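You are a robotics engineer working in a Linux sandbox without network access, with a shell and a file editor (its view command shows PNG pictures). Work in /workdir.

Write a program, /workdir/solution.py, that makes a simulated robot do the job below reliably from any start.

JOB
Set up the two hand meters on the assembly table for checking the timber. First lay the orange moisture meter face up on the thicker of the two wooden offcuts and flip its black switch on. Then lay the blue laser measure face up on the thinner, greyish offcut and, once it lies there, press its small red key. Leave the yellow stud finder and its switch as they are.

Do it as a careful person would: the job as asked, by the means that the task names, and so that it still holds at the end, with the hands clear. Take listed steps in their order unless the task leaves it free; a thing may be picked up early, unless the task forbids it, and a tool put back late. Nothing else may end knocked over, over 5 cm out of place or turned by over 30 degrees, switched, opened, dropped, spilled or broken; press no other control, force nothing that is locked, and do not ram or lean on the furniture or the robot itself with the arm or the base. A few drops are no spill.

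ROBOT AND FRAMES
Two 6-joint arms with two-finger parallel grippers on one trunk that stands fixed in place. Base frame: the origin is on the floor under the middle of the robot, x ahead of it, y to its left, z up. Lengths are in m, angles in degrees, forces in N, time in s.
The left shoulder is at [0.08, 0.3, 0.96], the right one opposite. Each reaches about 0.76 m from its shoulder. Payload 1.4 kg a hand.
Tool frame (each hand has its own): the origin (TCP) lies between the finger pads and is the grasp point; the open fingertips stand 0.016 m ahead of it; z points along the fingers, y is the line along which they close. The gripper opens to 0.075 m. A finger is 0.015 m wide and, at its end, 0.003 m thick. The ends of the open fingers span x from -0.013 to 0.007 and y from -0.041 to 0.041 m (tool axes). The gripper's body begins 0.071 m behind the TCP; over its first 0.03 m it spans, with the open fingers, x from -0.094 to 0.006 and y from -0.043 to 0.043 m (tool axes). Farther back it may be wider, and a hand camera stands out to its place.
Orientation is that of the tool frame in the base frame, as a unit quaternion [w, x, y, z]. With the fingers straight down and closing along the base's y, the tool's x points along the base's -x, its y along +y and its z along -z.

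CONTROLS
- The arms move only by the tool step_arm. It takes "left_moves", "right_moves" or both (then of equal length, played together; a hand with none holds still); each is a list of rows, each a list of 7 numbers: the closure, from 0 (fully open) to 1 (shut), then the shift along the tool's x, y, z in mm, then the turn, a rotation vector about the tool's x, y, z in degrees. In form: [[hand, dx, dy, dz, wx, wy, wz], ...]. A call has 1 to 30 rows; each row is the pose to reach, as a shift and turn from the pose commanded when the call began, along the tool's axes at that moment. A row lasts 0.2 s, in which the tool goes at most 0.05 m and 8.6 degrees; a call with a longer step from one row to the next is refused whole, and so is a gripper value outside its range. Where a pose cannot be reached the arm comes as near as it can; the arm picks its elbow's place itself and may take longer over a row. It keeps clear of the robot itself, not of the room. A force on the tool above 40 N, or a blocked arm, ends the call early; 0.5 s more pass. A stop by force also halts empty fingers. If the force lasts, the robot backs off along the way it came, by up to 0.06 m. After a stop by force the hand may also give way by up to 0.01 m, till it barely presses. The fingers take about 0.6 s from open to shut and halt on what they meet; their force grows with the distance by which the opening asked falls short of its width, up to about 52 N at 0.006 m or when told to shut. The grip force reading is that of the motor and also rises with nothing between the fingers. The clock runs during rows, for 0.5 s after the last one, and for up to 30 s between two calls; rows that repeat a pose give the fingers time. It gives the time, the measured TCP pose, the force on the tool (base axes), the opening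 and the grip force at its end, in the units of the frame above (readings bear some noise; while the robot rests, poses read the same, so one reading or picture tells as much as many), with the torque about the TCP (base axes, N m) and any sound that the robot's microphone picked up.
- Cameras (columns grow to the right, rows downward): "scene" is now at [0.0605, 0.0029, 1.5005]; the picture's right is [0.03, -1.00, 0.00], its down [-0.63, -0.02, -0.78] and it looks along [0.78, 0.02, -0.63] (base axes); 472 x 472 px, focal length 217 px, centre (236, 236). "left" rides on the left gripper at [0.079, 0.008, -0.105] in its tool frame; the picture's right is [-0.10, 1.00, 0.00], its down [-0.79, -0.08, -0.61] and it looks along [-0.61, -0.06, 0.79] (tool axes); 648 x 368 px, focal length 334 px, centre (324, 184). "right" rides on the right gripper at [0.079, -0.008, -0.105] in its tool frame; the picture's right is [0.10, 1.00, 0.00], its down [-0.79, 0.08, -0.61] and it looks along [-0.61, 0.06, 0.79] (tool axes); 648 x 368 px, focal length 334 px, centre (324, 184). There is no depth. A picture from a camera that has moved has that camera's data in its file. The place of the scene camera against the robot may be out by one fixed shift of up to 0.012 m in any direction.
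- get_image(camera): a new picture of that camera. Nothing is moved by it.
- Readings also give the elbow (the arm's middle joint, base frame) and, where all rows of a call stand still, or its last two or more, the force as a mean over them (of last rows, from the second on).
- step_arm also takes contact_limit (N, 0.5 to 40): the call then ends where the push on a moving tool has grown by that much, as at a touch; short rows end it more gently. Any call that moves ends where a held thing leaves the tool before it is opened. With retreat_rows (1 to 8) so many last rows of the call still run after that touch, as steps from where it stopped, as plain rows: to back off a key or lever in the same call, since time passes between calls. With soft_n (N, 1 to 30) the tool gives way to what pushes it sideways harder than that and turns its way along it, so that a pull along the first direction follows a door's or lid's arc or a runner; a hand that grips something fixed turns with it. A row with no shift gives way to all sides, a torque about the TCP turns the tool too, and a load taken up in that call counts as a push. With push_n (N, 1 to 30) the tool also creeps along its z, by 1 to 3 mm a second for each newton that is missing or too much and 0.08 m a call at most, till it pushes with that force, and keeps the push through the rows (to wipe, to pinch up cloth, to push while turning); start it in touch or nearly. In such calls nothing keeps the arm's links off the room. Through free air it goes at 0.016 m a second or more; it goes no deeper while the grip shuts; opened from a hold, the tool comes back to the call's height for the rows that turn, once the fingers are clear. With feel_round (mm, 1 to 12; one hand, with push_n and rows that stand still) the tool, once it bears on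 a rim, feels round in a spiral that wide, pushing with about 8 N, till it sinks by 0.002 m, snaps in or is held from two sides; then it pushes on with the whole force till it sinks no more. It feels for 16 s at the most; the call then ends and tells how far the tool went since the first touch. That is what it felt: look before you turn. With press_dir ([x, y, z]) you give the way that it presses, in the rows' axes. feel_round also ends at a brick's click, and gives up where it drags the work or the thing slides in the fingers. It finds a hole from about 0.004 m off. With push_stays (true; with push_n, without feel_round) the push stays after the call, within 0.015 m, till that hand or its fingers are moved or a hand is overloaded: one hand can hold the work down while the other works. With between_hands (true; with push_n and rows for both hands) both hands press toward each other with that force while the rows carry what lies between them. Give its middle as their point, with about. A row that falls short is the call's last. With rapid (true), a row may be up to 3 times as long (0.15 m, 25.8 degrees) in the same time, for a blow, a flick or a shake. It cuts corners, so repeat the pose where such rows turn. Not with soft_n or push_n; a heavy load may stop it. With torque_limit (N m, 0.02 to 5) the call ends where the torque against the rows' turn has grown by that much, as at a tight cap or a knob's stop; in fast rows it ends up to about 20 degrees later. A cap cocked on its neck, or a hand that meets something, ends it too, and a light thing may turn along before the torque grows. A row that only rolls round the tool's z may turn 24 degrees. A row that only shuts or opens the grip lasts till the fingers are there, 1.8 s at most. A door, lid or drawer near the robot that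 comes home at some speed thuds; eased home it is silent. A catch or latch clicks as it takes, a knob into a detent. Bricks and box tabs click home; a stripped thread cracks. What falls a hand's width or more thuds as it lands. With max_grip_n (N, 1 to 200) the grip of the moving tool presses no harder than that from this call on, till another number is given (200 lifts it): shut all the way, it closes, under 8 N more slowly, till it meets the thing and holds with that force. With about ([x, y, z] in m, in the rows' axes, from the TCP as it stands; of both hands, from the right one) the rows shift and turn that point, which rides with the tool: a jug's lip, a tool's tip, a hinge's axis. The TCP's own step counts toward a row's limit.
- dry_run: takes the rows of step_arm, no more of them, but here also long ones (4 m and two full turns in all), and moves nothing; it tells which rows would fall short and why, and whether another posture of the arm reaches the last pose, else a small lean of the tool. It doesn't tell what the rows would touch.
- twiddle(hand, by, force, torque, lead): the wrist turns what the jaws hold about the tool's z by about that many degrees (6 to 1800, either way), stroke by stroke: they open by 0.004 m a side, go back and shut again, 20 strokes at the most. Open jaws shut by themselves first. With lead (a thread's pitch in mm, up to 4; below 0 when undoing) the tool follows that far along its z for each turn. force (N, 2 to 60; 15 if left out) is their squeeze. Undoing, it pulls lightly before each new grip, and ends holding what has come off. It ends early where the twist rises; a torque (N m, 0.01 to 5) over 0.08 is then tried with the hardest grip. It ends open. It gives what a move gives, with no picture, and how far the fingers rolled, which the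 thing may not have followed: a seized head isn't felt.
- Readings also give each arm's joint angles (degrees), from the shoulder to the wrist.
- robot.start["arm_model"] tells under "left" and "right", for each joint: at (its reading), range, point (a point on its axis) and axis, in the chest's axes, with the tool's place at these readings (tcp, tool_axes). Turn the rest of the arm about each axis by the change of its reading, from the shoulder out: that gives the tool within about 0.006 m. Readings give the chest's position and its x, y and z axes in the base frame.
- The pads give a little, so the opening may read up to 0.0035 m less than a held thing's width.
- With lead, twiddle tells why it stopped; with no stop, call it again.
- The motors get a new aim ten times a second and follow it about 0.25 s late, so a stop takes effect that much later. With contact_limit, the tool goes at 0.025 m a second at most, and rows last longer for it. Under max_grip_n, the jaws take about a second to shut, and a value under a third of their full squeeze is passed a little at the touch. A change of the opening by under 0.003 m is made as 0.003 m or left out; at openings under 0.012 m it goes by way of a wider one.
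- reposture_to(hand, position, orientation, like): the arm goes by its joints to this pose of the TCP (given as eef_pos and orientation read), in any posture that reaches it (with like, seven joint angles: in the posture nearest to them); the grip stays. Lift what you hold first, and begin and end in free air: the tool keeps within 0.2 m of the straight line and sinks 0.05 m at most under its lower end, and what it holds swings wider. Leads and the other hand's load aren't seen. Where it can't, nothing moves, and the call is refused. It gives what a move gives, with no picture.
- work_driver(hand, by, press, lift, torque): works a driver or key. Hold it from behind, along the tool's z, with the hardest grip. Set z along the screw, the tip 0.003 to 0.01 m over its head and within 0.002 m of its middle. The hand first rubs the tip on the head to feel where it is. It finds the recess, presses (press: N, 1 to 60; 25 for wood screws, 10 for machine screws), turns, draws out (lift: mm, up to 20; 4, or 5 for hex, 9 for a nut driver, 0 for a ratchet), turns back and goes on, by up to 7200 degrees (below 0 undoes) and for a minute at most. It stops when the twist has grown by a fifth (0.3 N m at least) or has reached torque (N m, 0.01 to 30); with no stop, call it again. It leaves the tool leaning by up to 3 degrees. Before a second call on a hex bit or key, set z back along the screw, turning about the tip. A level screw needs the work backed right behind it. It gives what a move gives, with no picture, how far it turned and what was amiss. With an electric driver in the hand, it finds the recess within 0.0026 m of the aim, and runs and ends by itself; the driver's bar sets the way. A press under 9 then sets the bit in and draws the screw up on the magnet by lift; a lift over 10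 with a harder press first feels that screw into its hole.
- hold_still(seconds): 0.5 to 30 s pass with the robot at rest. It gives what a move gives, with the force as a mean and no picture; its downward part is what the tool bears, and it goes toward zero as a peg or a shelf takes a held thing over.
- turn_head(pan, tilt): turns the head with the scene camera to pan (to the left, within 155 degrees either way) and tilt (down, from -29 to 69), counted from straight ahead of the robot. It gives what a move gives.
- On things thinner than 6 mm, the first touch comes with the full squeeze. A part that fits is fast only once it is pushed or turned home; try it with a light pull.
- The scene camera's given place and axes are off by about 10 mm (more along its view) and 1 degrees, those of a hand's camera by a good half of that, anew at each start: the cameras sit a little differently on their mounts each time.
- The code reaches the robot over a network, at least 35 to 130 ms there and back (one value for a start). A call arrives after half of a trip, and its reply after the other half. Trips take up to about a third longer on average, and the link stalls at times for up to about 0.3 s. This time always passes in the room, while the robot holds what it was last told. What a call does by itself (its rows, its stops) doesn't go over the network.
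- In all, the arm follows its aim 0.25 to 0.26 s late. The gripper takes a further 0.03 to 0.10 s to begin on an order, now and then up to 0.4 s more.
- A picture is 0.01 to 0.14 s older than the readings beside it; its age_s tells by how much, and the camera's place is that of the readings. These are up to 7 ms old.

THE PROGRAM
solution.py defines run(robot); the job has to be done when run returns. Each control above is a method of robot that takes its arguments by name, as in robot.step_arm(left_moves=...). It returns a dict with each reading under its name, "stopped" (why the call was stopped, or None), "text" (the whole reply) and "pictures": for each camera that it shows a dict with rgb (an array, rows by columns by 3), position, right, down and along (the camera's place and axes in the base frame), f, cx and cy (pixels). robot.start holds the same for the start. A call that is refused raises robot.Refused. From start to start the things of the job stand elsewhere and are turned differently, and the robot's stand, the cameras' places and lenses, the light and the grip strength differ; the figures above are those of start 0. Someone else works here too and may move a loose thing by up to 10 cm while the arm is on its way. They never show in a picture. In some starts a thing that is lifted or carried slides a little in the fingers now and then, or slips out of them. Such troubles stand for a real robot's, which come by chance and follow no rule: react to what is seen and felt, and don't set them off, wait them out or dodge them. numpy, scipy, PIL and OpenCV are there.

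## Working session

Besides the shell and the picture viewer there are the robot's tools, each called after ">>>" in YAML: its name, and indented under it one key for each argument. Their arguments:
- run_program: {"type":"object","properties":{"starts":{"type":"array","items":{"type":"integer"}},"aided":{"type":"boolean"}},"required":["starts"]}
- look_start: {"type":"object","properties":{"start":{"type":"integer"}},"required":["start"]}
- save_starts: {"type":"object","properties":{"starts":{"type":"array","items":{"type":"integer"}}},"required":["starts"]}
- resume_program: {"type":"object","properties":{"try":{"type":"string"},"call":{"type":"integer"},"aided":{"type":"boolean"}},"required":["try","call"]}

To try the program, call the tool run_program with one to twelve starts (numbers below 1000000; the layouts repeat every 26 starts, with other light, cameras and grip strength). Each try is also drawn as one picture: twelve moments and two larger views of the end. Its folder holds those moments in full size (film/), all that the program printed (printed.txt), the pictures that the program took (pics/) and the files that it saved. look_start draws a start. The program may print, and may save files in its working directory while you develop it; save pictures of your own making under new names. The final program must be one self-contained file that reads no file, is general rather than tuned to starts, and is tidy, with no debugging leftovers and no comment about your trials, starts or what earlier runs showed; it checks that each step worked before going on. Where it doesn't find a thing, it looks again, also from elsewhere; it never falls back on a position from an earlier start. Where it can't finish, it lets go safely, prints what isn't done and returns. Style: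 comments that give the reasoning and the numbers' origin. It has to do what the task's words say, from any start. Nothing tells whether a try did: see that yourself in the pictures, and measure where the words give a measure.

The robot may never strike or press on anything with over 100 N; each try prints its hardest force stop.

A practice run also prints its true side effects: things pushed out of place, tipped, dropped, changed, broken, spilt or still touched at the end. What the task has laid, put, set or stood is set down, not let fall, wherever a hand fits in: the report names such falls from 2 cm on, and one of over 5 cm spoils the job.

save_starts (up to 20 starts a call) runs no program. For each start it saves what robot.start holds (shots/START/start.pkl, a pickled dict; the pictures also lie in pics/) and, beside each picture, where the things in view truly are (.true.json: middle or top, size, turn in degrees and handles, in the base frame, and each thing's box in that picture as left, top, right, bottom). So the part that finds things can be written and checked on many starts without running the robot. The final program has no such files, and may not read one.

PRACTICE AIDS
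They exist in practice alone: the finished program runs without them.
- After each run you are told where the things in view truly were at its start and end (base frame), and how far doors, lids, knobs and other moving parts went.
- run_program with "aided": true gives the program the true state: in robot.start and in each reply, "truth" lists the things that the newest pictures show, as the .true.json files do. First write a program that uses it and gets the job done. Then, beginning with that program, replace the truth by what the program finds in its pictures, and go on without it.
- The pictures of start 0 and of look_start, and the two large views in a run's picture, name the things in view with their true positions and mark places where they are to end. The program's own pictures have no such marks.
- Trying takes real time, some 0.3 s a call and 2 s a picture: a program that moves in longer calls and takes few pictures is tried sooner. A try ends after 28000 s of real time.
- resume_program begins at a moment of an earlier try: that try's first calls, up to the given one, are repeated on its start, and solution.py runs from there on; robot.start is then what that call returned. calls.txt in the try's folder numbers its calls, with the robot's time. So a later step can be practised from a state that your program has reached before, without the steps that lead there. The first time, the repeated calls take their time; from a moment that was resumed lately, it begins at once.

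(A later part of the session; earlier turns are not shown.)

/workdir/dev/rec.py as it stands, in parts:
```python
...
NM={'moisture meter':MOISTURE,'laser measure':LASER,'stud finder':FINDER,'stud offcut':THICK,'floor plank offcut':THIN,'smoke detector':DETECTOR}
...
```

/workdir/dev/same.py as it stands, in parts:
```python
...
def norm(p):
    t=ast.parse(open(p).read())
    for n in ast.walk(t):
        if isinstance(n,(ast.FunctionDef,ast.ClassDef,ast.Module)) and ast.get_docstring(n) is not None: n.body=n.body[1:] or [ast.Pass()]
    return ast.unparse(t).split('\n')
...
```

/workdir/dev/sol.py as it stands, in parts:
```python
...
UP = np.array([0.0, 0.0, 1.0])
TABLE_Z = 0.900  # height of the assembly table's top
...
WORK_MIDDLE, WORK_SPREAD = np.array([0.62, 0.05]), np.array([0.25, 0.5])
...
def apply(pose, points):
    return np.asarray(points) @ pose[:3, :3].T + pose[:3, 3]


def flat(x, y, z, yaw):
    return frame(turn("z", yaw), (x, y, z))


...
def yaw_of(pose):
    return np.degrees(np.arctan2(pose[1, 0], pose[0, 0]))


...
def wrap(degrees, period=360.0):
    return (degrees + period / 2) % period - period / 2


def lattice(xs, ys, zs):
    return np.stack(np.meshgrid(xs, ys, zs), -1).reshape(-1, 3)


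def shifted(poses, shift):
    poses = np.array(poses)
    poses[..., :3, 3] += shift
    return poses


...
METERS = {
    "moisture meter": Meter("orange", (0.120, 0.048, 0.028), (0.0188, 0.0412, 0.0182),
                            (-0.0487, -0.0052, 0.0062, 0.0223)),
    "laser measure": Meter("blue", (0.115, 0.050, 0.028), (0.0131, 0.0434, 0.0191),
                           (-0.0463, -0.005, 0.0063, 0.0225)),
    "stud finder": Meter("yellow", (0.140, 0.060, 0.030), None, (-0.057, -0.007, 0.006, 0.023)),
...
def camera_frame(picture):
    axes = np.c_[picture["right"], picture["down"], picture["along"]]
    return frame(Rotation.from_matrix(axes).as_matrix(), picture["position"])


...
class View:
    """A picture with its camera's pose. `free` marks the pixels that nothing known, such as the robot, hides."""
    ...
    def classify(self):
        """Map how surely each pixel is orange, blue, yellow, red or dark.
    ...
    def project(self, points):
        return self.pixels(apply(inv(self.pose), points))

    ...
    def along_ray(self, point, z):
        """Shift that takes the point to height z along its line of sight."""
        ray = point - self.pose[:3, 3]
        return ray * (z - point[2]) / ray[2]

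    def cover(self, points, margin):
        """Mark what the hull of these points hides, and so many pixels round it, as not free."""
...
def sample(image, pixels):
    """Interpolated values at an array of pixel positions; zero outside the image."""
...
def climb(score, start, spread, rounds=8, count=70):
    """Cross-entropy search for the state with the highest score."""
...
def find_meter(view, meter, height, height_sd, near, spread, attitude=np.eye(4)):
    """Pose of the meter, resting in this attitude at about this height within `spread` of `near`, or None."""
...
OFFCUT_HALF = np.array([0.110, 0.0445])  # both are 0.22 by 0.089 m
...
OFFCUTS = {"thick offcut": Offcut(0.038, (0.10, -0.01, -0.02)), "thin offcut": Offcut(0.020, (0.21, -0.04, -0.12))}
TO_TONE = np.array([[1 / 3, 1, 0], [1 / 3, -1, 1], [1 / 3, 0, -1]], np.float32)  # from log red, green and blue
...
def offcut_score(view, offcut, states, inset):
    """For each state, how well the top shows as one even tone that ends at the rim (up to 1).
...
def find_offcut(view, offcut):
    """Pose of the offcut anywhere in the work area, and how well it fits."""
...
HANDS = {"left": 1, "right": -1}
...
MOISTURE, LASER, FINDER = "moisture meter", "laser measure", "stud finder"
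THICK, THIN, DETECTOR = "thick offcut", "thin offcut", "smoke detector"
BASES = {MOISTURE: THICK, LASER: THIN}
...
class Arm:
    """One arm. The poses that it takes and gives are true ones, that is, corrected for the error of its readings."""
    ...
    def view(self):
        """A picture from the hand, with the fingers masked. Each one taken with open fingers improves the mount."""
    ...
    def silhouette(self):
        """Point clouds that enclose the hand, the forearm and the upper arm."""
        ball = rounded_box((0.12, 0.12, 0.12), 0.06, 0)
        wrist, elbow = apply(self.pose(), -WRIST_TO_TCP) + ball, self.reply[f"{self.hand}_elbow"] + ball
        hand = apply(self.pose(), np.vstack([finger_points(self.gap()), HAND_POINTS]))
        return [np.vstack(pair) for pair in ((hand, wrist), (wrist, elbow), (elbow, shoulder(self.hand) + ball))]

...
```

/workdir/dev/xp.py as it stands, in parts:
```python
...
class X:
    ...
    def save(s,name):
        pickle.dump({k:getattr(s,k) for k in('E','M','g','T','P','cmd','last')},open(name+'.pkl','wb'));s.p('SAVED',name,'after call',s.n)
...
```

View /workdir/runs/032_start269/film.png

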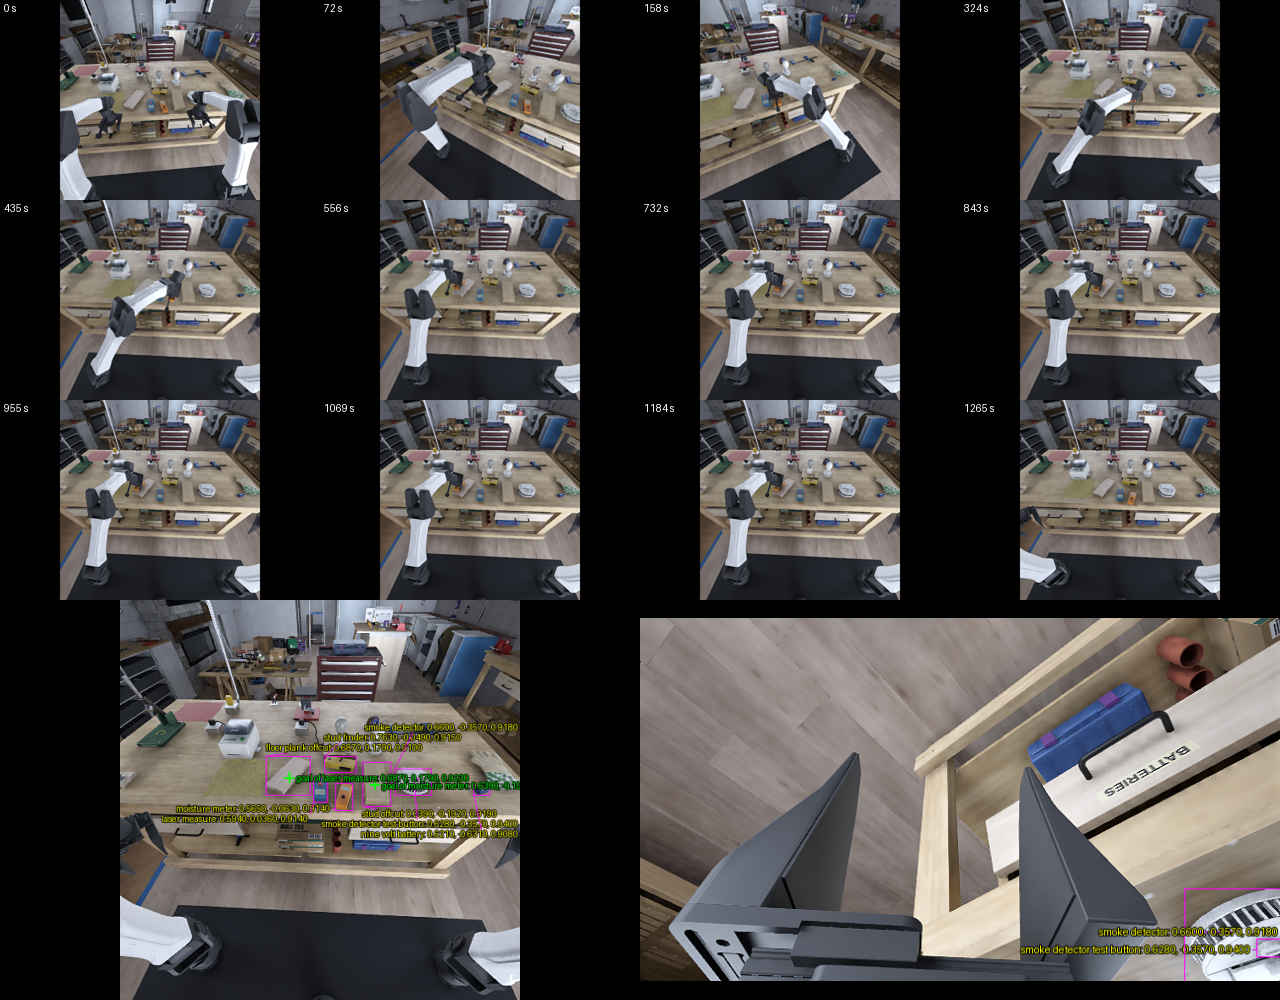

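```bash
cd /workdir/dev && cat > t60.py <<'E'
from rec import *
import json,sol
def load(f):
    j=json.load(open(f[:-4]+'.json'));j['rgb']=np.array(Image.open(f).convert('RGB'));return j
ims=[]
for run,T,T2 in(('032_start269',(0.639,-0.192,-3),(0.687,0.179,155)),('032_start265',(0.574,-0.275,172),(0.508,0.136,-72))):
    for f in sorted(glob.glob('/workdir/runs/%s/pics/*_scene.png'%run))[1:4]:
        p=load(f);v=View(p,camera_frame(p));v.classify()
        for n in BASES:
            P=find_meter(v,METERS[n],TABLE_Z,.002,WORK_MIDDLE,WORK_SPREAD)
            if P is not None: v.cover(apply(P,METERS[n].hull),2)
        O=OFFCUTS[THICK];P,q=find_offcut(v,O);P2,q2=find_offcut(v,OFFCUTS[THIN])
        sc=lambda s:offcut_score(v,O,s,.005)-0.02*((s[:,2]-TABLE_Z)/.008)**2
        s,qt=climb(sc,[T[0],T[1],.9,T[2]],[.008,.008,.004,2.5],count=200)
        tone=np.median((sample(v.tone,v.project(apply(flat(*s),lattice(np.linspace(-.09,.09,9),np.linspace(-.03,.03,5),[.038]))))@TO_TONE),0)
        print(run,f[-13:],'found',P[:2,3],round(q,2),'thin',P2[:2,3],round(q2,2),'true',s,round(qt,2),'tone',tone)
        c=v.project(np.array([[.62,-.05,.9]]))[0].astype(int)
        im=cv2.resize(p['rgb'][c[1]-45:c[1]+45,max(c[0]-110,0):max(c[0]-110,0)+220],None,fx=3,fy=3,interpolation=cv2.INTER_CUBIC);ims.append(im)
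Image.fromarray(np.hstack([np.vstack(ims[:3]),np.vstack(ims[3:])])).save('/workdir/z.png')
E
python3 t60.py
```

```text
032_start269 007_scene.png found [ 0.673 -0.206] 0.26 thin [0.725 0.184] 0.29 true [ 0.672 -0.204  0.908 -2.426] 0.27 tone [ 0.13  -0.005 -0.089]
032_start269 010_scene.png found [0.696 0.175] 0.28 thin [ 0.707 -0.213] 0.37 true [ 0.687 -0.209  0.899 -2.81 ] 0.22 tone [ 0.14  -0.008 -0.11 ]
032_start269 013_scene.png found [ 0.676 -0.199] 0.33 thin [0.728 0.188] 0.37 true [ 0.667 -0.195  0.909 -2.216] 0.33 tone [ 0.13  -0.006 -0.078]
032_start265 007_scene.png found [ 0.586 -0.292] 0.28 thin [0.52  0.126] 0.45 true [  0.586  -0.292   0.899 172.852] 0.28 tone [ 0.084 -0.003 -0.027]
032_start265 010_scene.png found [ 0.574 -0.29 ] 0.32 thin [0.509 0.128] 0.47 true [  0.575  -0.29    0.9   174.508] 0.31 tone [ 0.108 -0.005 -0.03 ]
032_start265 013_scene.png found [ 0.616 -0.297] 0.3 thin [0.529 0.129] 0.46 true [  0.593  -0.293   0.9   171.445] 0.27 tone [ 0.064 -0.002 -0.024]
```

View /workdir/z.png

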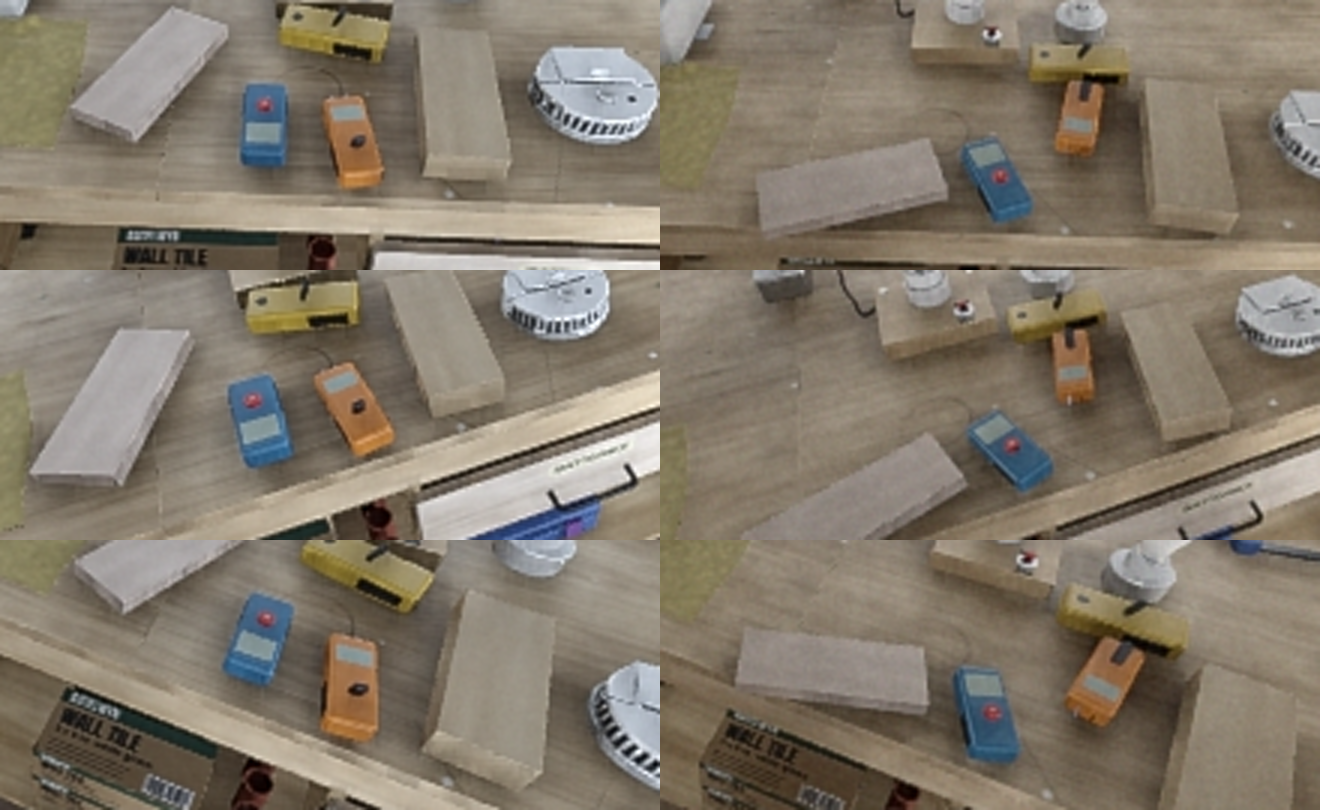

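>>> save_starts:
  starts: [1000,1001,1002,1003,1004,1005,1006,1007,1008,1009,1010,1011,1012,1013,1014,1015,1016,1017,1018,1019]

```text
shots/1000: start.pkl, pics/000_scene.true.json, pics/000_right.true.json, pics/000_left.true.json
shots/1001: start.pkl, pics/000_scene.true.json, pics/000_right.true.json, pics/000_left.true.json
shots/1002: start.pkl, pics/000_scene.true.json, pics/000_right.true.json, pics/000_left.true.json
shots/1003: start.pkl, pics/000_scene.true.json, pics/000_right.true.json, pics/000_left.true.json
shots/1004: start.pkl, pics/000_scene.true.json, pics/000_right.true.json, pics/000_left.true.json
shots/1005: start.pkl, pics/000_scene.true.json, pics/000_right.true.json, pics/000_left.true.json
shots/1006: start.pkl, pics/000_scene.true.json, pics/000_right.true.json, pics/000_left.true.json
shots/1007: start.pkl, pics/000_scene.true.json, pics/000_right.true.json, pics/000_left.true.json
shots/1008: start.pkl, pics/000_scene.true.json, pics/000_right.true.json, pics/000_left.true.json
shots/1009: start.pkl, pics/000_scene.true.json, pics/000_right.true.json, pics/000_left.true.json
shots/1010: start.pkl, pics/000_scene.true.json, pics/000_right.true.json, pics/000_left.true.json
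shots/1011: start.pkl, pics/000_scene.true.json, pics/000_right.true.json, pics/000_left.true.json
shots/1012: start.pkl, pics/000_scene.true.json, pics/000_right.true.json, pics/000_left.true.json
shots/1013: start.pkl, pics/000_scene.true.json, pics/000_right.true.json, pics/000_left.true.json
shots/1014: start.pkl, pics/000_scene.true.json, pics/000_right.true.json, pics/000_left.true.json
shots/1015: start.pkl, pics/000_scene.true.json, pics/000_right.true.json, pics/000_left.true.json
shots/1016: start.pkl, pics/000_scene.true.json, pics/000_right.true.json, pics/000_left.true.json
shots/1017: start.pkl, pics/000_scene.true.json, pics/000_right.true.json, pics/000_left.true.json
shots/1018: start.pkl, pics/000_scene.true.json, pics/000_right.true.json, pics/000_left.true.json
shots/1019: start.pkl, pics/000_scene.true.json, pics/000_right.true.json, pics/000_left.true.json
```

>>> save_starts:
  starts: [1020,1021,1022,1023,1024,1025,1026,1027,1028,1029,1030,1031,1032,1033,1034,1035,1036,1037,1038,1039]

```text
shots/1020: start.pkl, pics/000_scene.true.json, pics/000_right.true.json, pics/000_left.true.json
shots/1021: start.pkl, pics/000_scene.true.json, pics/000_right.true.json, pics/000_left.true.json
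shots/1022: start.pkl, pics/000_scene.true.json, pics/000_right.true.json, pics/000_left.true.json
shots/1023: start.pkl, pics/000_scene.true.json, pics/000_right.true.json, pics/000_left.true.json
shots/1024: start.pkl, pics/000_scene.true.json, pics/000_right.true.json, pics/000_left.true.json
shots/1025: start.pkl, pics/000_scene.true.json, pics/000_right.true.json, pics/000_left.true.json
shots/1026: start.pkl, pics/000_scene.true.json, pics/000_right.true.json, pics/000_left.true.json
shots/1027: start.pkl, pics/000_scene.true.json, pics/000_right.true.json, pics/000_left.true.json
shots/1028: start.pkl, pics/000_scene.true.json, pics/000_right.true.json, pics/000_left.true.json
shots/1029: start.pkl, pics/000_scene.true.json, pics/000_right.true.json, pics/000_left.true.json
shots/1030: start.pkl, pics/000_scene.true.json, pics/000_right.true.json, pics/000_left.true.json
shots/1031: start.pkl, pics/000_scene.true.json, pics/000_right.true.json, pics/000_left.true.json
shots/1032: start.pkl, pics/000_scene.true.json, pics/000_right.true.json, pics/000_left.true.json
shots/1033: start.pkl, pics/000_scene.true.json, pics/000_right.true.json, pics/000_left.true.json
shots/1034: start.pkl, pics/000_scene.true.json, pics/000_right.true.json, pics/000_left.true.json
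shots/1035: start.pkl, pics/000_scene.true.json, pics/000_right.true.json, pics/000_left.true.json
shots/1036: start.pkl, pics/000_scene.true.json, pics/000_right.true.json, pics/000_left.true.json
shots/1037: start.pkl, pics/000_scene.true.json, pics/000_right.true.json, pics/000_left.true.json
shots/1038: start.pkl, pics/000_scene.true.json, pics/000_right.true.json, pics/000_left.true.json
shots/1039: start.pkl, pics/000_scene.true.json, pics/000_right.true.json, pics/000_left.true.json
```

>>> save_starts:
  starts: [1040,1041,1042,1043,1044,1045,1046,1047,1048,1049,1050,1051,1052,1053,1054,1055,1056,1057,1058,1059]

```text
shots/1040: start.pkl, pics/000_scene.true.json, pics/000_right.true.json, pics/000_left.true.json
shots/1041: start.pkl, pics/000_scene.true.json, pics/000_right.true.json, pics/000_left.true.json
shots/1042: start.pkl, pics/000_scene.true.json, pics/000_right.true.json, pics/000_left.true.json
shots/1043: start.pkl, pics/000_scene.true.json, pics/000_right.true.json, pics/000_left.true.json
shots/1044: start.pkl, pics/000_scene.true.json, pics/000_right.true.json, pics/000_left.true.json
shots/1045: start.pkl, pics/000_scene.true.json, pics/000_right.true.json, pics/000_left.true.json
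shots/1046: start.pkl, pics/000_scene.true.json, pics/000_right.true.json, pics/000_left.true.json
shots/1047: start.pkl, pics/000_scene.true.json, pics/000_right.true.json, pics/000_left.true.json
shots/1048: start.pkl, pics/000_scene.true.json, pics/000_right.true.json, pics/000_left.true.json
shots/1049: start.pkl, pics/000_scene.true.json, pics/000_right.true.json, pics/000_left.true.json
shots/1050: start.pkl, pics/000_scene.true.json, pics/000_right.true.json, pics/000_left.true.json
shots/1051: start.pkl, pics/000_scene.true.json, pics/000_right.true.json, pics/000_left.true.json
shots/1052: start.pkl, pics/000_scene.true.json, pics/000_right.true.json, pics/000_left.true.json
shots/1053: start.pkl, pics/000_scene.true.json, pics/000_right.true.json, pics/000_left.true.json
shots/1054: start.pkl, pics/000_scene.true.json, pics/000_right.true.json, pics/000_left.true.json
shots/1055: start.pkl, pics/000_scene.true.json, pics/000_right.true.json, pics/000_left.true.json
shots/1056: start.pkl, pics/000_scene.true.json, pics/000_right.true.json, pics/000_left.true.json
shots/1057: start.pkl, pics/000_scene.true.json, pics/000_right.true.json, pics/000_left.true.json
shots/1058: start.pkl, pics/000_scene.true.json, pics/000_right.true.json, pics/000_left.true.json
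shots/1059: start.pkl, pics/000_scene.true.json, pics/000_right.true.json, pics/000_left.true.json
```

>>> save_starts:
  starts: [1060,1061,1062,1063,1064,1065,1066,1067,1068,1069,1070,1071,1072,1073,1074,1075,1076,1077,1078,1079]

```text
shots/1060: start.pkl, pics/000_scene.true.json, pics/000_right.true.json, pics/000_left.true.json
shots/1061: start.pkl, pics/000_scene.true.json, pics/000_right.true.json, pics/000_left.true.json
shots/1062: start.pkl, pics/000_scene.true.json, pics/000_right.true.json, pics/000_left.true.json
shots/1063: start.pkl, pics/000_scene.true.json, pics/000_right.true.json, pics/000_left.true.json
shots/1064: start.pkl, pics/000_scene.true.json, pics/000_right.true.json, pics/000_left.true.json
shots/1065: start.pkl, pics/000_scene.true.json, pics/000_right.true.json, pics/000_left.true.json
shots/1066: start.pkl, pics/000_scene.true.json, pics/000_right.true.json, pics/000_left.true.json
shots/1067: start.pkl, pics/000_scene.true.json, pics/000_right.true.json, pics/000_left.true.json
shots/1068: start.pkl, pics/000_scene.true.json, pics/000_right.true.json, pics/000_left.true.json
shots/1069: start.pkl, pics/000_scene.true.json, pics/000_right.true.json, pics/000_left.true.json
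shots/1070: start.pkl, pics/000_scene.true.json, pics/000_right.true.json, pics/000_left.true.json
shots/1071: start.pkl, pics/000_scene.true.json, pics/000_right.true.json, pics/000_left.true.json
shots/1072: start.pkl, pics/000_scene.true.json, pics/000_right.true.json, pics/000_left.true.json
shots/1073: start.pkl, pics/000_scene.true.json, pics/000_right.true.json, pics/000_left.true.json
shots/1074: start.pkl, pics/000_scene.true.json, pics/000_right.true.json, pics/000_left.true.json
shots/1075: start.pkl, pics/000_scene.true.json, pics/000_right.true.json, pics/000_left.true.json
shots/1076: start.pkl, pics/000_scene.true.json, pics/000_right.true.json, pics/000_left.true.json
shots/1077: start.pkl, pics/000_scene.true.json, pics/000_right.true.json, pics/000_left.true.json
shots/1078: start.pkl, pics/000_scene.true.json, pics/000_right.true.json, pics/000_left.true.json
shots/1079: start.pkl, pics/000_scene.true.json, pics/000_right.true.json, pics/000_left.true.json
```

>>> save_starts:
  starts: [1080,1081,1082,1083,1084,1085,1086,1087,1088,1089,1090,1091,1092,1093,1094,1095,1096,1097,1098,1099]

```text
shots/1080: start.pkl, pics/000_scene.true.json, pics/000_right.true.json, pics/000_left.true.json
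shots/1081: start.pkl, pics/000_scene.true.json, pics/000_right.true.json, pics/000_left.true.json
shots/1082: start.pkl, pics/000_scene.true.json, pics/000_right.true.json, pics/000_left.true.json
shots/1083: start.pkl, pics/000_scene.true.json, pics/000_right.true.json, pics/000_left.true.json
shots/1084: start.pkl, pics/000_scene.true.json, pics/000_right.true.json, pics/000_left.true.json
shots/1085: start.pkl, pics/000_scene.true.json, pics/000_right.true.json, pics/000_left.true.json
shots/1086: start.pkl, pics/000_scene.true.json, pics/000_right.true.json, pics/000_left.true.json
shots/1087: start.pkl, pics/000_scene.true.json, pics/000_right.true.json, pics/000_left.true.json
shots/1088: start.pkl, pics/000_scene.true.json, pics/000_right.true.json, pics/000_left.true.json
shots/1089: start.pkl, pics/000_scene.true.json, pics/000_right.true.json, pics/000_left.true.json
shots/1090: start.pkl, pics/000_scene.true.json, pics/000_right.true.json, pics/000_left.true.json
shots/1091: start.pkl, pics/000_scene.true.json, pics/000_right.true.json, pics/000_left.true.json
shots/1092: start.pkl, pics/000_scene.true.json, pics/000_right.true.json, pics/000_left.true.json
shots/1093: start.pkl, pics/000_scene.true.json, pics/000_right.true.json, pics/000_left.true.json
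shots/1094: start.pkl, pics/000_scene.true.json, pics/000_right.true.json, pics/000_left.true.json
shots/1095: start.pkl, pics/000_scene.true.json, pics/000_right.true.json, pics/000_left.true.json
shots/1096: start.pkl, pics/000_scene.true.json, pics/000_right.true.json, pics/000_left.true.json
shots/1097: start.pkl, pics/000_scene.true.json, pics/000_right.true.json, pics/000_left.true.json
shots/1098: start.pkl, pics/000_scene.true.json, pics/000_right.true.json, pics/000_left.true.json
shots/1099: start.pkl, pics/000_scene.true.json, pics/000_right.true.json, pics/000_left.true.json
```

>>> save_starts:
  starts: [1100,1101,1102,1103,1104,1105,1106,1107,1108,1109,1110,1111,1112,1113,1114,1115,1116,1117,1118,1119]

```text
shots/1100: start.pkl, pics/000_scene.true.json, pics/000_right.true.json, pics/000_left.true.json
shots/1101: start.pkl, pics/000_scene.true.json, pics/000_right.true.json, pics/000_left.true.json
shots/1102: start.pkl, pics/000_scene.true.json, pics/000_right.true.json, pics/000_left.true.json
shots/1103: start.pkl, pics/000_scene.true.json, pics/000_right.true.json, pics/000_left.true.json
shots/1104: start.pkl, pics/000_scene.true.json, pics/000_right.true.json, pics/000_left.true.json
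shots/1105: start.pkl, pics/000_scene.true.json, pics/000_right.true.json, pics/000_left.true.json
shots/1106: start.pkl, pics/000_scene.true.json, pics/000_right.true.json, pics/000_left.true.json
shots/1107: start.pkl, pics/000_scene.true.json, pics/000_right.true.json, pics/000_left.true.json
shots/1108: start.pkl, pics/000_scene.true.json, pics/000_right.true.json, pics/000_left.true.json
shots/1109: start.pkl, pics/000_scene.true.json, pics/000_right.true.json, pics/000_left.true.json
shots/1110: start.pkl, pics/000_scene.true.json, pics/000_right.true.json, pics/000_left.true.json
shots/1111: start.pkl, pics/000_scene.true.json, pics/000_right.true.json, pics/000_left.true.json
shots/1112: start.pkl, pics/000_scene.true.json, pics/000_right.true.json, pics/000_left.true.json
shots/1113: start.pkl, pics/000_scene.true.json, pics/000_right.true.json, pics/000_left.true.json
shots/1114: start.pkl, pics/000_scene.true.json, pics/000_right.true.json, pics/000_left.true.json
shots/1115: start.pkl, pics/000_scene.true.json, pics/000_right.true.json, pics/000_left.true.json
shots/1116: start.pkl, pics/000_scene.true.json, pics/000_right.true.json, pics/000_left.true.json
shots/1117: start.pkl, pics/000_scene.true.json, pics/000_right.true.json, pics/000_left.true.json
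shots/1118: start.pkl, pics/000_scene.true.json, pics/000_right.true.json, pics/000_left.true.json
shots/1119: start.pkl, pics/000_scene.true.json, pics/000_right.true.json, pics/000_left.true.json
```

```bash
cd /workdir/dev && cat > oc.py <<'E'
from rec import *
import json,sol,os,re
cv2.setNumThreads(1)
def load(f):
    j=json.load(open(f[:-4]+'.json'));j['rgb']=np.array(Image.open(f).convert('RGB'));return j
def truth(n):
    t=json.load(open('/workdir/shots/%d/pics/000_scene.true.json'%n));t=t if isinstance(t,list) else t.get('things',t)
    return {NM[x['name']]:x for x in t if x['name'] in NM}
def prep(e):
    v=View(e['pic'],camera_frame(e['pic']))
    for pts in e['arms']: v.cover(pts,1)
    v.classify()
    ms={n:find_meter(v,METERS[n],TABLE_Z,.002,WORK_MIDDLE,WORK_SPREAD) for n in BASES}
    e['meters']={n:P for n,P in ms.items() if P is not None}
    return e
def view_of(e):
    v=View(e['pic'],camera_frame(e['pic']))
    for pts in e['arms']: v.cover(pts,1)
    v.classify()
    for n,P in e['meters'].items(): v.cover(apply(P,METERS[n].hull),2)
    return v
if __name__=='__main__':
    L={};E=[]
    for d in sorted(glob.glob('/workdir/shots/*')):
        n=int(d.split('/')[-1]);t=truth(n);l=L.setdefault(n%26,{})
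        for k,x in t.items():
            if k in l and np.abs(np.array(l[k]['centre'])-x['centre']).max()>.003: print('differs',n,k,l[k]['centre'],x['centre'])
            l.setdefault(k,x)
        s=pickle.load(open(d+'/start.pkl','rb'))
        class R: start=s
        E.append(dict(id='s%d'%n,lay=n%26,pic=s['pictures']['scene'],arms=[p for h in HANDS for p in Arm(R,h).silhouette()]))
    seen=set()
    for d in sorted(glob.glob('/workdir/runs/0*_start*'))[::-1]:
        n=int(d.split('start')[-1]);F=sorted(glob.glob(d+'/pics/*_scene.png'))
        if n in seen or int(d.split('/')[-1][:3])<12 or len(F)<2: continue
        seen.add(n)
        for f in F[1:(4 if n in(265,269) else 2)]:
            if int(f.split('/')[-1][:3])<15: E.append(dict(id='r%d_%s'%(n,f.split('/')[-1][:3]),lay=n%26,pic=load(f),arms=[]))
    print(len(E),{k:[n for n in(THICK,THIN,MOISTURE,LASER) if n not in l] for k,l in L.items() if not all(n in l for n in(THICK,THIN,MOISTURE,LASER))})
    for e in E: e['tr']=L[e['lay']]
    from multiprocessing import Pool
    E=Pool(2).map(prep,E);pickle.dump(E,open('oc.pkl','wb'))
    d=np.array([[e['meters'][n][:2,3]-e['tr'][n]['centre'][:2] if n in e['meters'] else [np.nan]*2 for n in BASES] for e in E])
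    print(np.nanmean(d,0),np.nanstd(d,0),np.isnan(d[...,0]).sum(0),[(e['id'],x.round(3).tolist()) for e,x in zip(E,d) if np.linalg.norm(x[0]-x[1])>.025])
E
timeout 570 python3 oc.py | cut -c1-1500
```

```text
237 {}
[[ 0.006 -0.   ]
 [ 0.006  0.001]] [[0.014 0.011]
 [0.013 0.011]] [0 0] []
```

```bash
cd /workdir/dev && cat > t61.py <<'E'
from oc import *
E=pickle.load(open('oc.pkl','rb'))
def one(e):
    v=view_of(e);sh=np.mean([e['meters'][n][:2,3]-e['tr'][n]['centre'][:2] for n in BASES],0);out={}
    for n,O in OFFCUTS.items():
        t=e['tr'][n];s0=np.r_[t['centre'][:2]+sh,.9,t['yaw']]
        sc=lambda s:offcut_score(v,O,s,.005)-0.02*(((s-s0)/[.01,.01,.008,2])**2).sum(1)
        s,q=climb(sc,s0,[.004,.004,.003,1],count=140)
        px=v.project(apply(flat(*s),lattice(np.linspace(-.09,.09,13),np.linspace(-.03,.03,5),[O.height])));ok=sample(v.free,px)>.99
        tone=np.median((sample(v.tone,px)@TO_TONE)[ok],0) if ok.sum()>5 else np.full(3,np.nan)
        P,qq=find_offcut(v,O);T=shifted(flat(*s),v.along_ray(s[:3],TABLE_Z))
        out[n]=dict(s=s,T=T,q=q,tone=tone,vis=ok.mean(),old=(P,qq),d=s-s0)
    return out
if __name__=='__main__':
    from multiprocessing import Pool
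    t=time.time();R=Pool(2).map(one,E);pickle.dump(R,open('oc1.pkl','wb'));print(time.time()-t)
    for n in OFFCUTS:
        T=np.array([r[n]['tone'] for r in R]);vis=np.array([r[n]['vis'] for r in R])
        print(n,'tone',np.nanmean(T,0),np.nanstd(T,0),np.nanmin(T,0),np.nanmax(T,0),'vis',np.percentile(vis,[0,5,20,50]),'d',np.std([r[n]['d'] for r in R],0))
        bad=[(e['id'],round(r[n]['vis'],2),round(r[n]['old'][1],2),round(float(np.linalg.norm((r[n]['old'][0]-r[n]['T'])[:2,3])),3)) for e,r in zip(E,R) if np.linalg.norm((r[n]['old'][0]-r[n]['T'])[:2,3])>.02 or r[n]['old'][1]<.34]
        print(len(bad),str(bad).replace('np.float64','').replace("'",''))
    T=np.array([r[THIN]['tone']-r[THICK]['tone'] for r in R]);print('diff',np.nanmean(T,0),np.nanstd(T,0),np.nanmin(T,0),np.nanmax(T,0))
E
timeout 570 python3 t61.py
```

```text
(no output)
```

```bash
cd /workdir/dev && export OMP_NUM_THREADS=1 OPENBLAS_NUM_THREADS=1; pkill -f t61.py; python3 - <<'E'
from t61 import *
t=time.time();r=one(E[0]);print(time.time()-t)
E
(python3 t61.py > t61.txt 2>&1 &) ; sleep 560; cat t61.txt
```

```text
5.285848379135132
528.0353260040283
thick offcut tone [ 0.112 -0.013 -0.017] [0.036 0.006 0.016] [-0.015 -0.032 -0.109] [0.191 0.008 0.019] vis [0.954 1.    1.    1.   ] d [0.003 0.004 0.004 0.678]
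32 [(s1009, (1.0), (0.41), 0.42), (s1017, (1.0), (0.46), 0.398), (s1019, (1.0), (0.28), 0.105), (s1026, (1.0), (0.33), 0.002), (s1035, (1.0), (0.49), 0.418), (s1047, (1.0), (0.34), 0.0), (s1052, (0.98), (0.42), 0.038), (s1061, (1.0), (0.41), 0.412), (s1069, (1.0), (0.53), 0.408), (s1070, (1.0), (0.28), 0.014), (s1071, (1.0), (0.29), 0.001), (s1078, (1.0), (0.3), 0.0), (s1097, (1.0), (0.31), 0.001), (s1100, (1.0), (0.4), 0.411), (s1113, (1.0), (0.34), 0.006), (s12, (1.0), (0.33), 0.017), (s21, (1.0), (0.43), 0.422), (s265, (1.0), (0.12), 0.496), (s269, (1.0), (0.29), 0.001), (s3, (1.0), (0.53), 0.406), (s31, (1.0), (0.24), 0.099), (s33, (1.0), (0.33), 0.016), (s5, (1.0), (0.13), 0.485), (r269_007, (1.0), (0.26), 0.006), (r269_010, (1.0), (0.28), 0.383), (r269_013, (1.0), (0.33), 0.001), (r265_007, (1.0), (0.28), 0.001), (r265_010, (1.0), (0.32), 0.006), (r265_013, (1.0), (0.3), 0.003), (r246_007, (1.0), (0.37), 0.021), (r215_007, (1.0), (0.27), 0.0), (r213_007, (1.0), (0.33), 0.0)]
thin offcut tone [ 0.209 -0.038 -0.116] [0.095 0.011 0.017] [-0.619 -0.119 -0.2  ] [ 0.312 -0.015 -0.079] vis [0.    0.151 0.588 0.985] d [0.004 0.003 0.004 0.763]
28 [(s1, (0.03), (0.09), 0.674), (s1012, (0.2), (0.12), 0.474), (s1015, (0.02), (0.18), 0.0), (s1019, (1.0), (0.32), 0.001), (s1030, (0.51), (0.54), 0.086), (s1034, (0.32), (0.34), 0.005), (s1038, (0.02), (0.12), 0.473), (s1041, (0.0), (0.15), 0.682), (s1064, (0.0), (0.06), 0.025), (s1067, (0.0), (0.07), 0.695), (s1082, (0.69), (0.37), 0.091), (s1090, (0.14), (0.06), 0.478), (s1093, (0.0), (0.07), 0.698), (s1112, (0.18), (0.27), 0.0), (s1116, (0.03), (0.15), 0.465), (s1119, (0.0), (-0.01), 0.741), (s12, (0.94), (0.3), 0.001), (s16, (0.63), (0.33), 0.022), (s20, (0.15), (0.34), 0.007), (s24, (0.18), (0.08), 0.47), (s265, (1.0), (0.13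), 0.001), (s269, (1.0), (0.27), 0.396), (s27, (0.02), (0.17), 0.05), (s31, (1.0), (0.22), 0.004), (s33, (0.63), (0.39), 0.09), (r269_007, (1.0), (0.29), 0.0), (r269_010, (1.0), (0.37), 0.396), (r232_007, (1.0), (0.33), 0.002)]
diff [ 0.096 -0.025 -0.098] [0.093 0.01  0.013] [-0.707 -0.106 -0.186] [ 0.189 -0.012 -0.071]
```

```bash
cd /workdir/dev && cat > t62.py <<'E'
from oc import *
E=pickle.load(open('oc.pkl','rb'));R=pickle.load(open('oc1.pkl','rb'));ims=[]
for i in sys.argv[1:]:
    k=[e['id'] for e in E].index(i);e=E[k];v=view_of(e)
    g=np.stack(np.meshgrid(np.arange(.55,-.5,-.0025),np.arange(.9,.36,-.0025),.93),-1)[:,:,0][...,[1,0,2]]
    im=sample(v.rgb,v.project(g)).clip(0,255).astype(np.uint8).copy()
    cv2.putText(im,i,(4,14),0,.5,(255,0,255),1);ims.append(im)
    print(i,[(R[k][n]['tone'].round(2).tolist(),round(R[k][n]['q'],2)) for n in OFFCUTS])
while len(ims)%3: ims.append(ims[0]*0)
Image.fromarray(np.vstack([np.hstack(ims[i:i+3]) for i in range(0,len(ims),3)])).save('/workdir/z.png')
E
python3 t62.py s5 s265 s31 s1019 s1052 s1070 s1009 s3 s1035 s1071 r215_007 s12 | sed 's/np.float64//g;s/0000[0-9]*//g;s/9999[0-9]*/9/g'
```

```text
s5 [([-0.009, -0.009, -0.009], (0.13)), ([0.159, -0.029, -0.109], (0.41))]
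s265 [([0.05, -0.009, -0.0], (0.07)), ([0.119, -0.029, -0.09], (0.11))]
s31 [([0.059, -0.009, -0.009], (0.24)), ([0.14, -0.029, -0.1], (0.21))]
s1019 [([0.09, -0.0, 0.0], (0.12)), ([0.109, -0.029, -0.1], (0.29))]
s1052 [([0.07, -0.009, -0.009], (0.38)), ([0.17, -0.029, -0.109], (0.43))]
s1070 [([0.05, -0.009, 0.009], (0.25)), ([0.219, -0.039, -0.109], (0.62))]
s1009 [([0.079, -0.009, -0.009], (0.23)), ([0.23, -0.039, -0.109], (0.71))]
s3 [([0.129, -0.009, -0.0], (0.31)), ([0.18, -0.029, -0.079], (0.61))]
s1035 [([0.079, -0.009, -0.009], (0.33)), ([0.219, -0.029, -0.09], (0.66))]
s1071 [([0.05, -0.0, -0.0], (0.28)), ([0.15, -0.029, -0.109], (0.5))]
r215_007 [([0.18, -0.029, -0.039], (0.27)), ([0.2, -0.039, -0.109], (0.5))]
s12 [([0.1, -0.009, -0.019], (0.31)), ([0.17, -0.029, -0.09], (0.29))]
```

View /workdir/z.png

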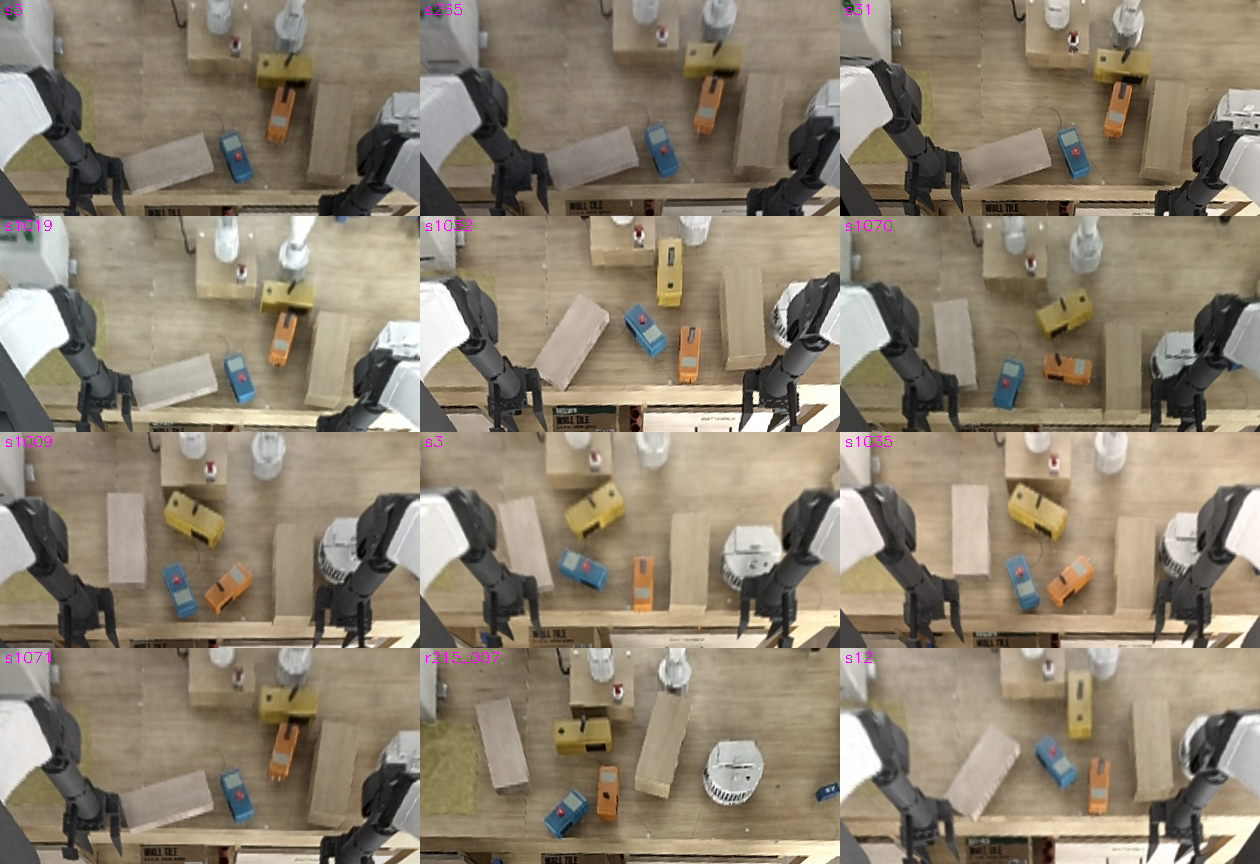

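```bash
cd /workdir/dev && cat > t63.py <<'E'
from oc import *
E=pickle.load(open('oc.pkl','rb'));R=pickle.load(open('oc1.pkl','rb'))
def seeds(view,SC=(.04,.02,.02),count=10,wi=1.,mode=0):
    cell,z=0.004,TABLE_Z+0.03
    n=int(0.62/cell);ax=cell*np.arange(-n,n+1);grid=np.stack(np.meshgrid(ax,ax,0),-1)[:,:,0].astype(np.float32)
    hx,hy=np.round(OFFCUT_HALF/cell).astype(int);tries=[]
    img=(view.tone@TO_TONE/np.float32(SC))
    for yaw in range(0,180,4):
        pose=flat(*WORK_MIDDLE,z,yaw);spots=apply(pose,grid);px=view.project(spots)
        tone,seen=sample(img,px),(sample(view.free,px)>.99).astype(np.float32)
        sides=[];inner=0
        for axis,(along,half) in enumerate(((hx,hy),(hy,hx))):
            step=np.roll(tone,1,axis)-np.roll(tone,-1,axis);ok=np.roll(seen,1,axis)*np.roll(seen,-1,axis)
            step*=(ok/np.sqrt(1+(step**2).sum(2)))[...,None]
            k=(2*along-3,1)[::1-2*axis]
            line=np.linalg.norm(cv2.blur(step,k),axis=2)/(cv2.blur(ok,k).clip(.6))
            sides+=[np.roll(line,s*half,axis) for s in(-1,1)]
            inner=inner+cv2.blur(line,(1,2*half-7)[::1-2*axis])/2
        sides=np.array(sides)
        score=(np.sqrt(sides).mean(0)**2 if mode==0 else np.exp(np.log(sides+.05).mean(0)))-wi*inner
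        score[(np.abs(spots[...,:2]-WORK_MIDDLE)>WORK_SPREAD-.05).any(2)]=-9
        peaks=np.flatnonzero((score==cv2.dilate(score,np.ones((5,5))))&(score>-9))
        for k in peaks[np.argsort(-score.flat[peaks])[:6]]: tries.append((score.flat[k],np.r_[spots.reshape(-1,3)[k],yaw]))
    out=[]
    for q,s in sorted(tries,key=lambda t:-t[0]):
        if all(np.linalg.norm(s[:2]-o[:2])>.02 or abs(wrap(s[3]-o[3],180))>10 for _,o in out): out.append((q,s))
        if len(out)==count: break
    return out
def rank(v,S,r,n):
    T=r[n]['T'];top=T[:3,3]+OFFCUTS[n].height*UP;top=top+v.along_ray(top,.93)
    return next(((i,q) for i,(q,s) in enumerate(S) if np.linalg.norm(s[:2]-top[:2])<.014 and abs(wrap(s[3]-yaw_of(T),180))<7),(99,0))
VAR=[dict(),dict(wi=.5),dict(mode=1,wi=.7),dict(SC=(.08,.03,.03))]
def one(k):
    v=view_of(E[k]);out=[]
    for kw in VAR:
        S=seeds(v,count=20,**kw);out.append([rank(v,S,R[k],n) for n in OFFCUTS])
    return out
if __name__=='__main__':
    from multiprocessing import Pool
    K=[k for k,r in enumerate(R) if r[THIN]['vis']>.9 and (k%6==0 or min(r[n]['q'] for n in OFFCUTS)<.36)]
    t=time.time();A=np.array(Pool(2).map(one,K));print(len(K),time.time()-t)
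    for j,kw in enumerate(VAR):
        print(kw,[np.bincount(A[:,j,i,0].astype(int).clip(max=10)).tolist() for i in(0,1)],np.percentile(A[:,j,:,1],[5,50],axis=0).T.ravel(),[E[k]['id'] for k,a in zip(K,A) if a[j,:,0].max()>9])
E
OMP_NUM_THREADS=1 timeout 570 python3 t63.py
```

```text
48 214.23690176010132
{} [[5, 26, 5, 2, 3, 0, 1, 0, 1, 2, 3], [41, 1, 1, 0, 0, 1, 0, 0, 0, 0, 4]] [0.425 0.593 0.403 0.761] ['s1019', 's1045', 's1097', 's12', 's31', 's5', 'r213_007']
{'wi': 0.5} [[7, 26, 6, 3, 0, 0, 1, 1, 1, 0, 3], [39, 4, 0, 0, 0, 0, 1, 0, 0, 1, 3]] [0.539 0.707 0.509 0.838] ['s1019', 's1045', 's1097', 's12', 's31', 'r269_010']
{'mode': 1, 'wi': 0.7} [[5, 27, 5, 3, 2, 0, 1, 0, 1, 0, 4], [42, 1, 0, 0, 0, 0, 2, 0, 0, 0, 3]] [0.175 0.702 0.183 0.858] ['s1019', 's1045', 's1097', 's12', 's269', 's31', 'r213_007']
{'SC': (0.08, 0.03, 0.03)} [[5, 30, 1, 3, 1, 1, 1, 1, 1, 0, 4], [42, 2, 1, 0, 0, 0, 0, 0, 0, 0, 3]] [0.    0.566 0.394 0.761] ['s1019', 's1045', 's1087', 's1097', 's12', 's31', 'r253_007']
```

```bash
cd /workdir/dev && cat > t64.py <<'E'
from t63 import *
ims=[]
def rect(im,P,h,v,c):
    pts=apply(P,np.array([(1,1),(1,-1),(-1,-1),(-1,1)])@np.array([[OFFCUT_HALF[0],0,0],[0,OFFCUT_HALF[1],0]])+h*UP)
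    pts=np.array([p+v.along_ray(p,.93) for p in pts])
    cv2.polylines(im,[(np.c_[(.5-pts[:,1]),(.9-pts[:,0])]/.0015*16).astype(np.int32)],True,c,1,cv2.LINE_AA,4)
def top(v):
    g=np.stack(np.meshgrid(np.arange(.5,-.45,-.0015),np.arange(.9,.39,-.0015),.93),-1)[:,:,0][...,[1,0,2]]
    return sample(v.rgb,v.project(g)).clip(0,255).astype(np.uint8).copy()
def save(ims):
    while len(ims)%2: ims.append(ims[0]*0)
    Image.fromarray(np.vstack([np.hstack(ims[i:i+2]) for i in range(0,len(ims),2)])).save('/workdir/z.png')
if __name__=='__main__':
  for i in sys.argv[1:]:
    k=[e['id'] for e in E].index(i);v=view_of(E[k]);im=top(v);S=seeds(v,count=5)
    for j,(q,s) in enumerate(S): rect(im,flat(*s),0,v,(255,0,0) if j<2 else (0,0,255))
    for n,O in OFFCUTS.items(): rect(im,R[k][n]['T'],O.height,v,(0,255,0))
    cv2.putText(im,i+str([round(float(q),2) for q,s in S]),(4,14),0,.5,(255,0,255),1);ims.append(im)
  save(ims)
E
python3 t64.py s1019 s1045 s12 s31 r213_007 r269_010
```

```text
(no output)
```

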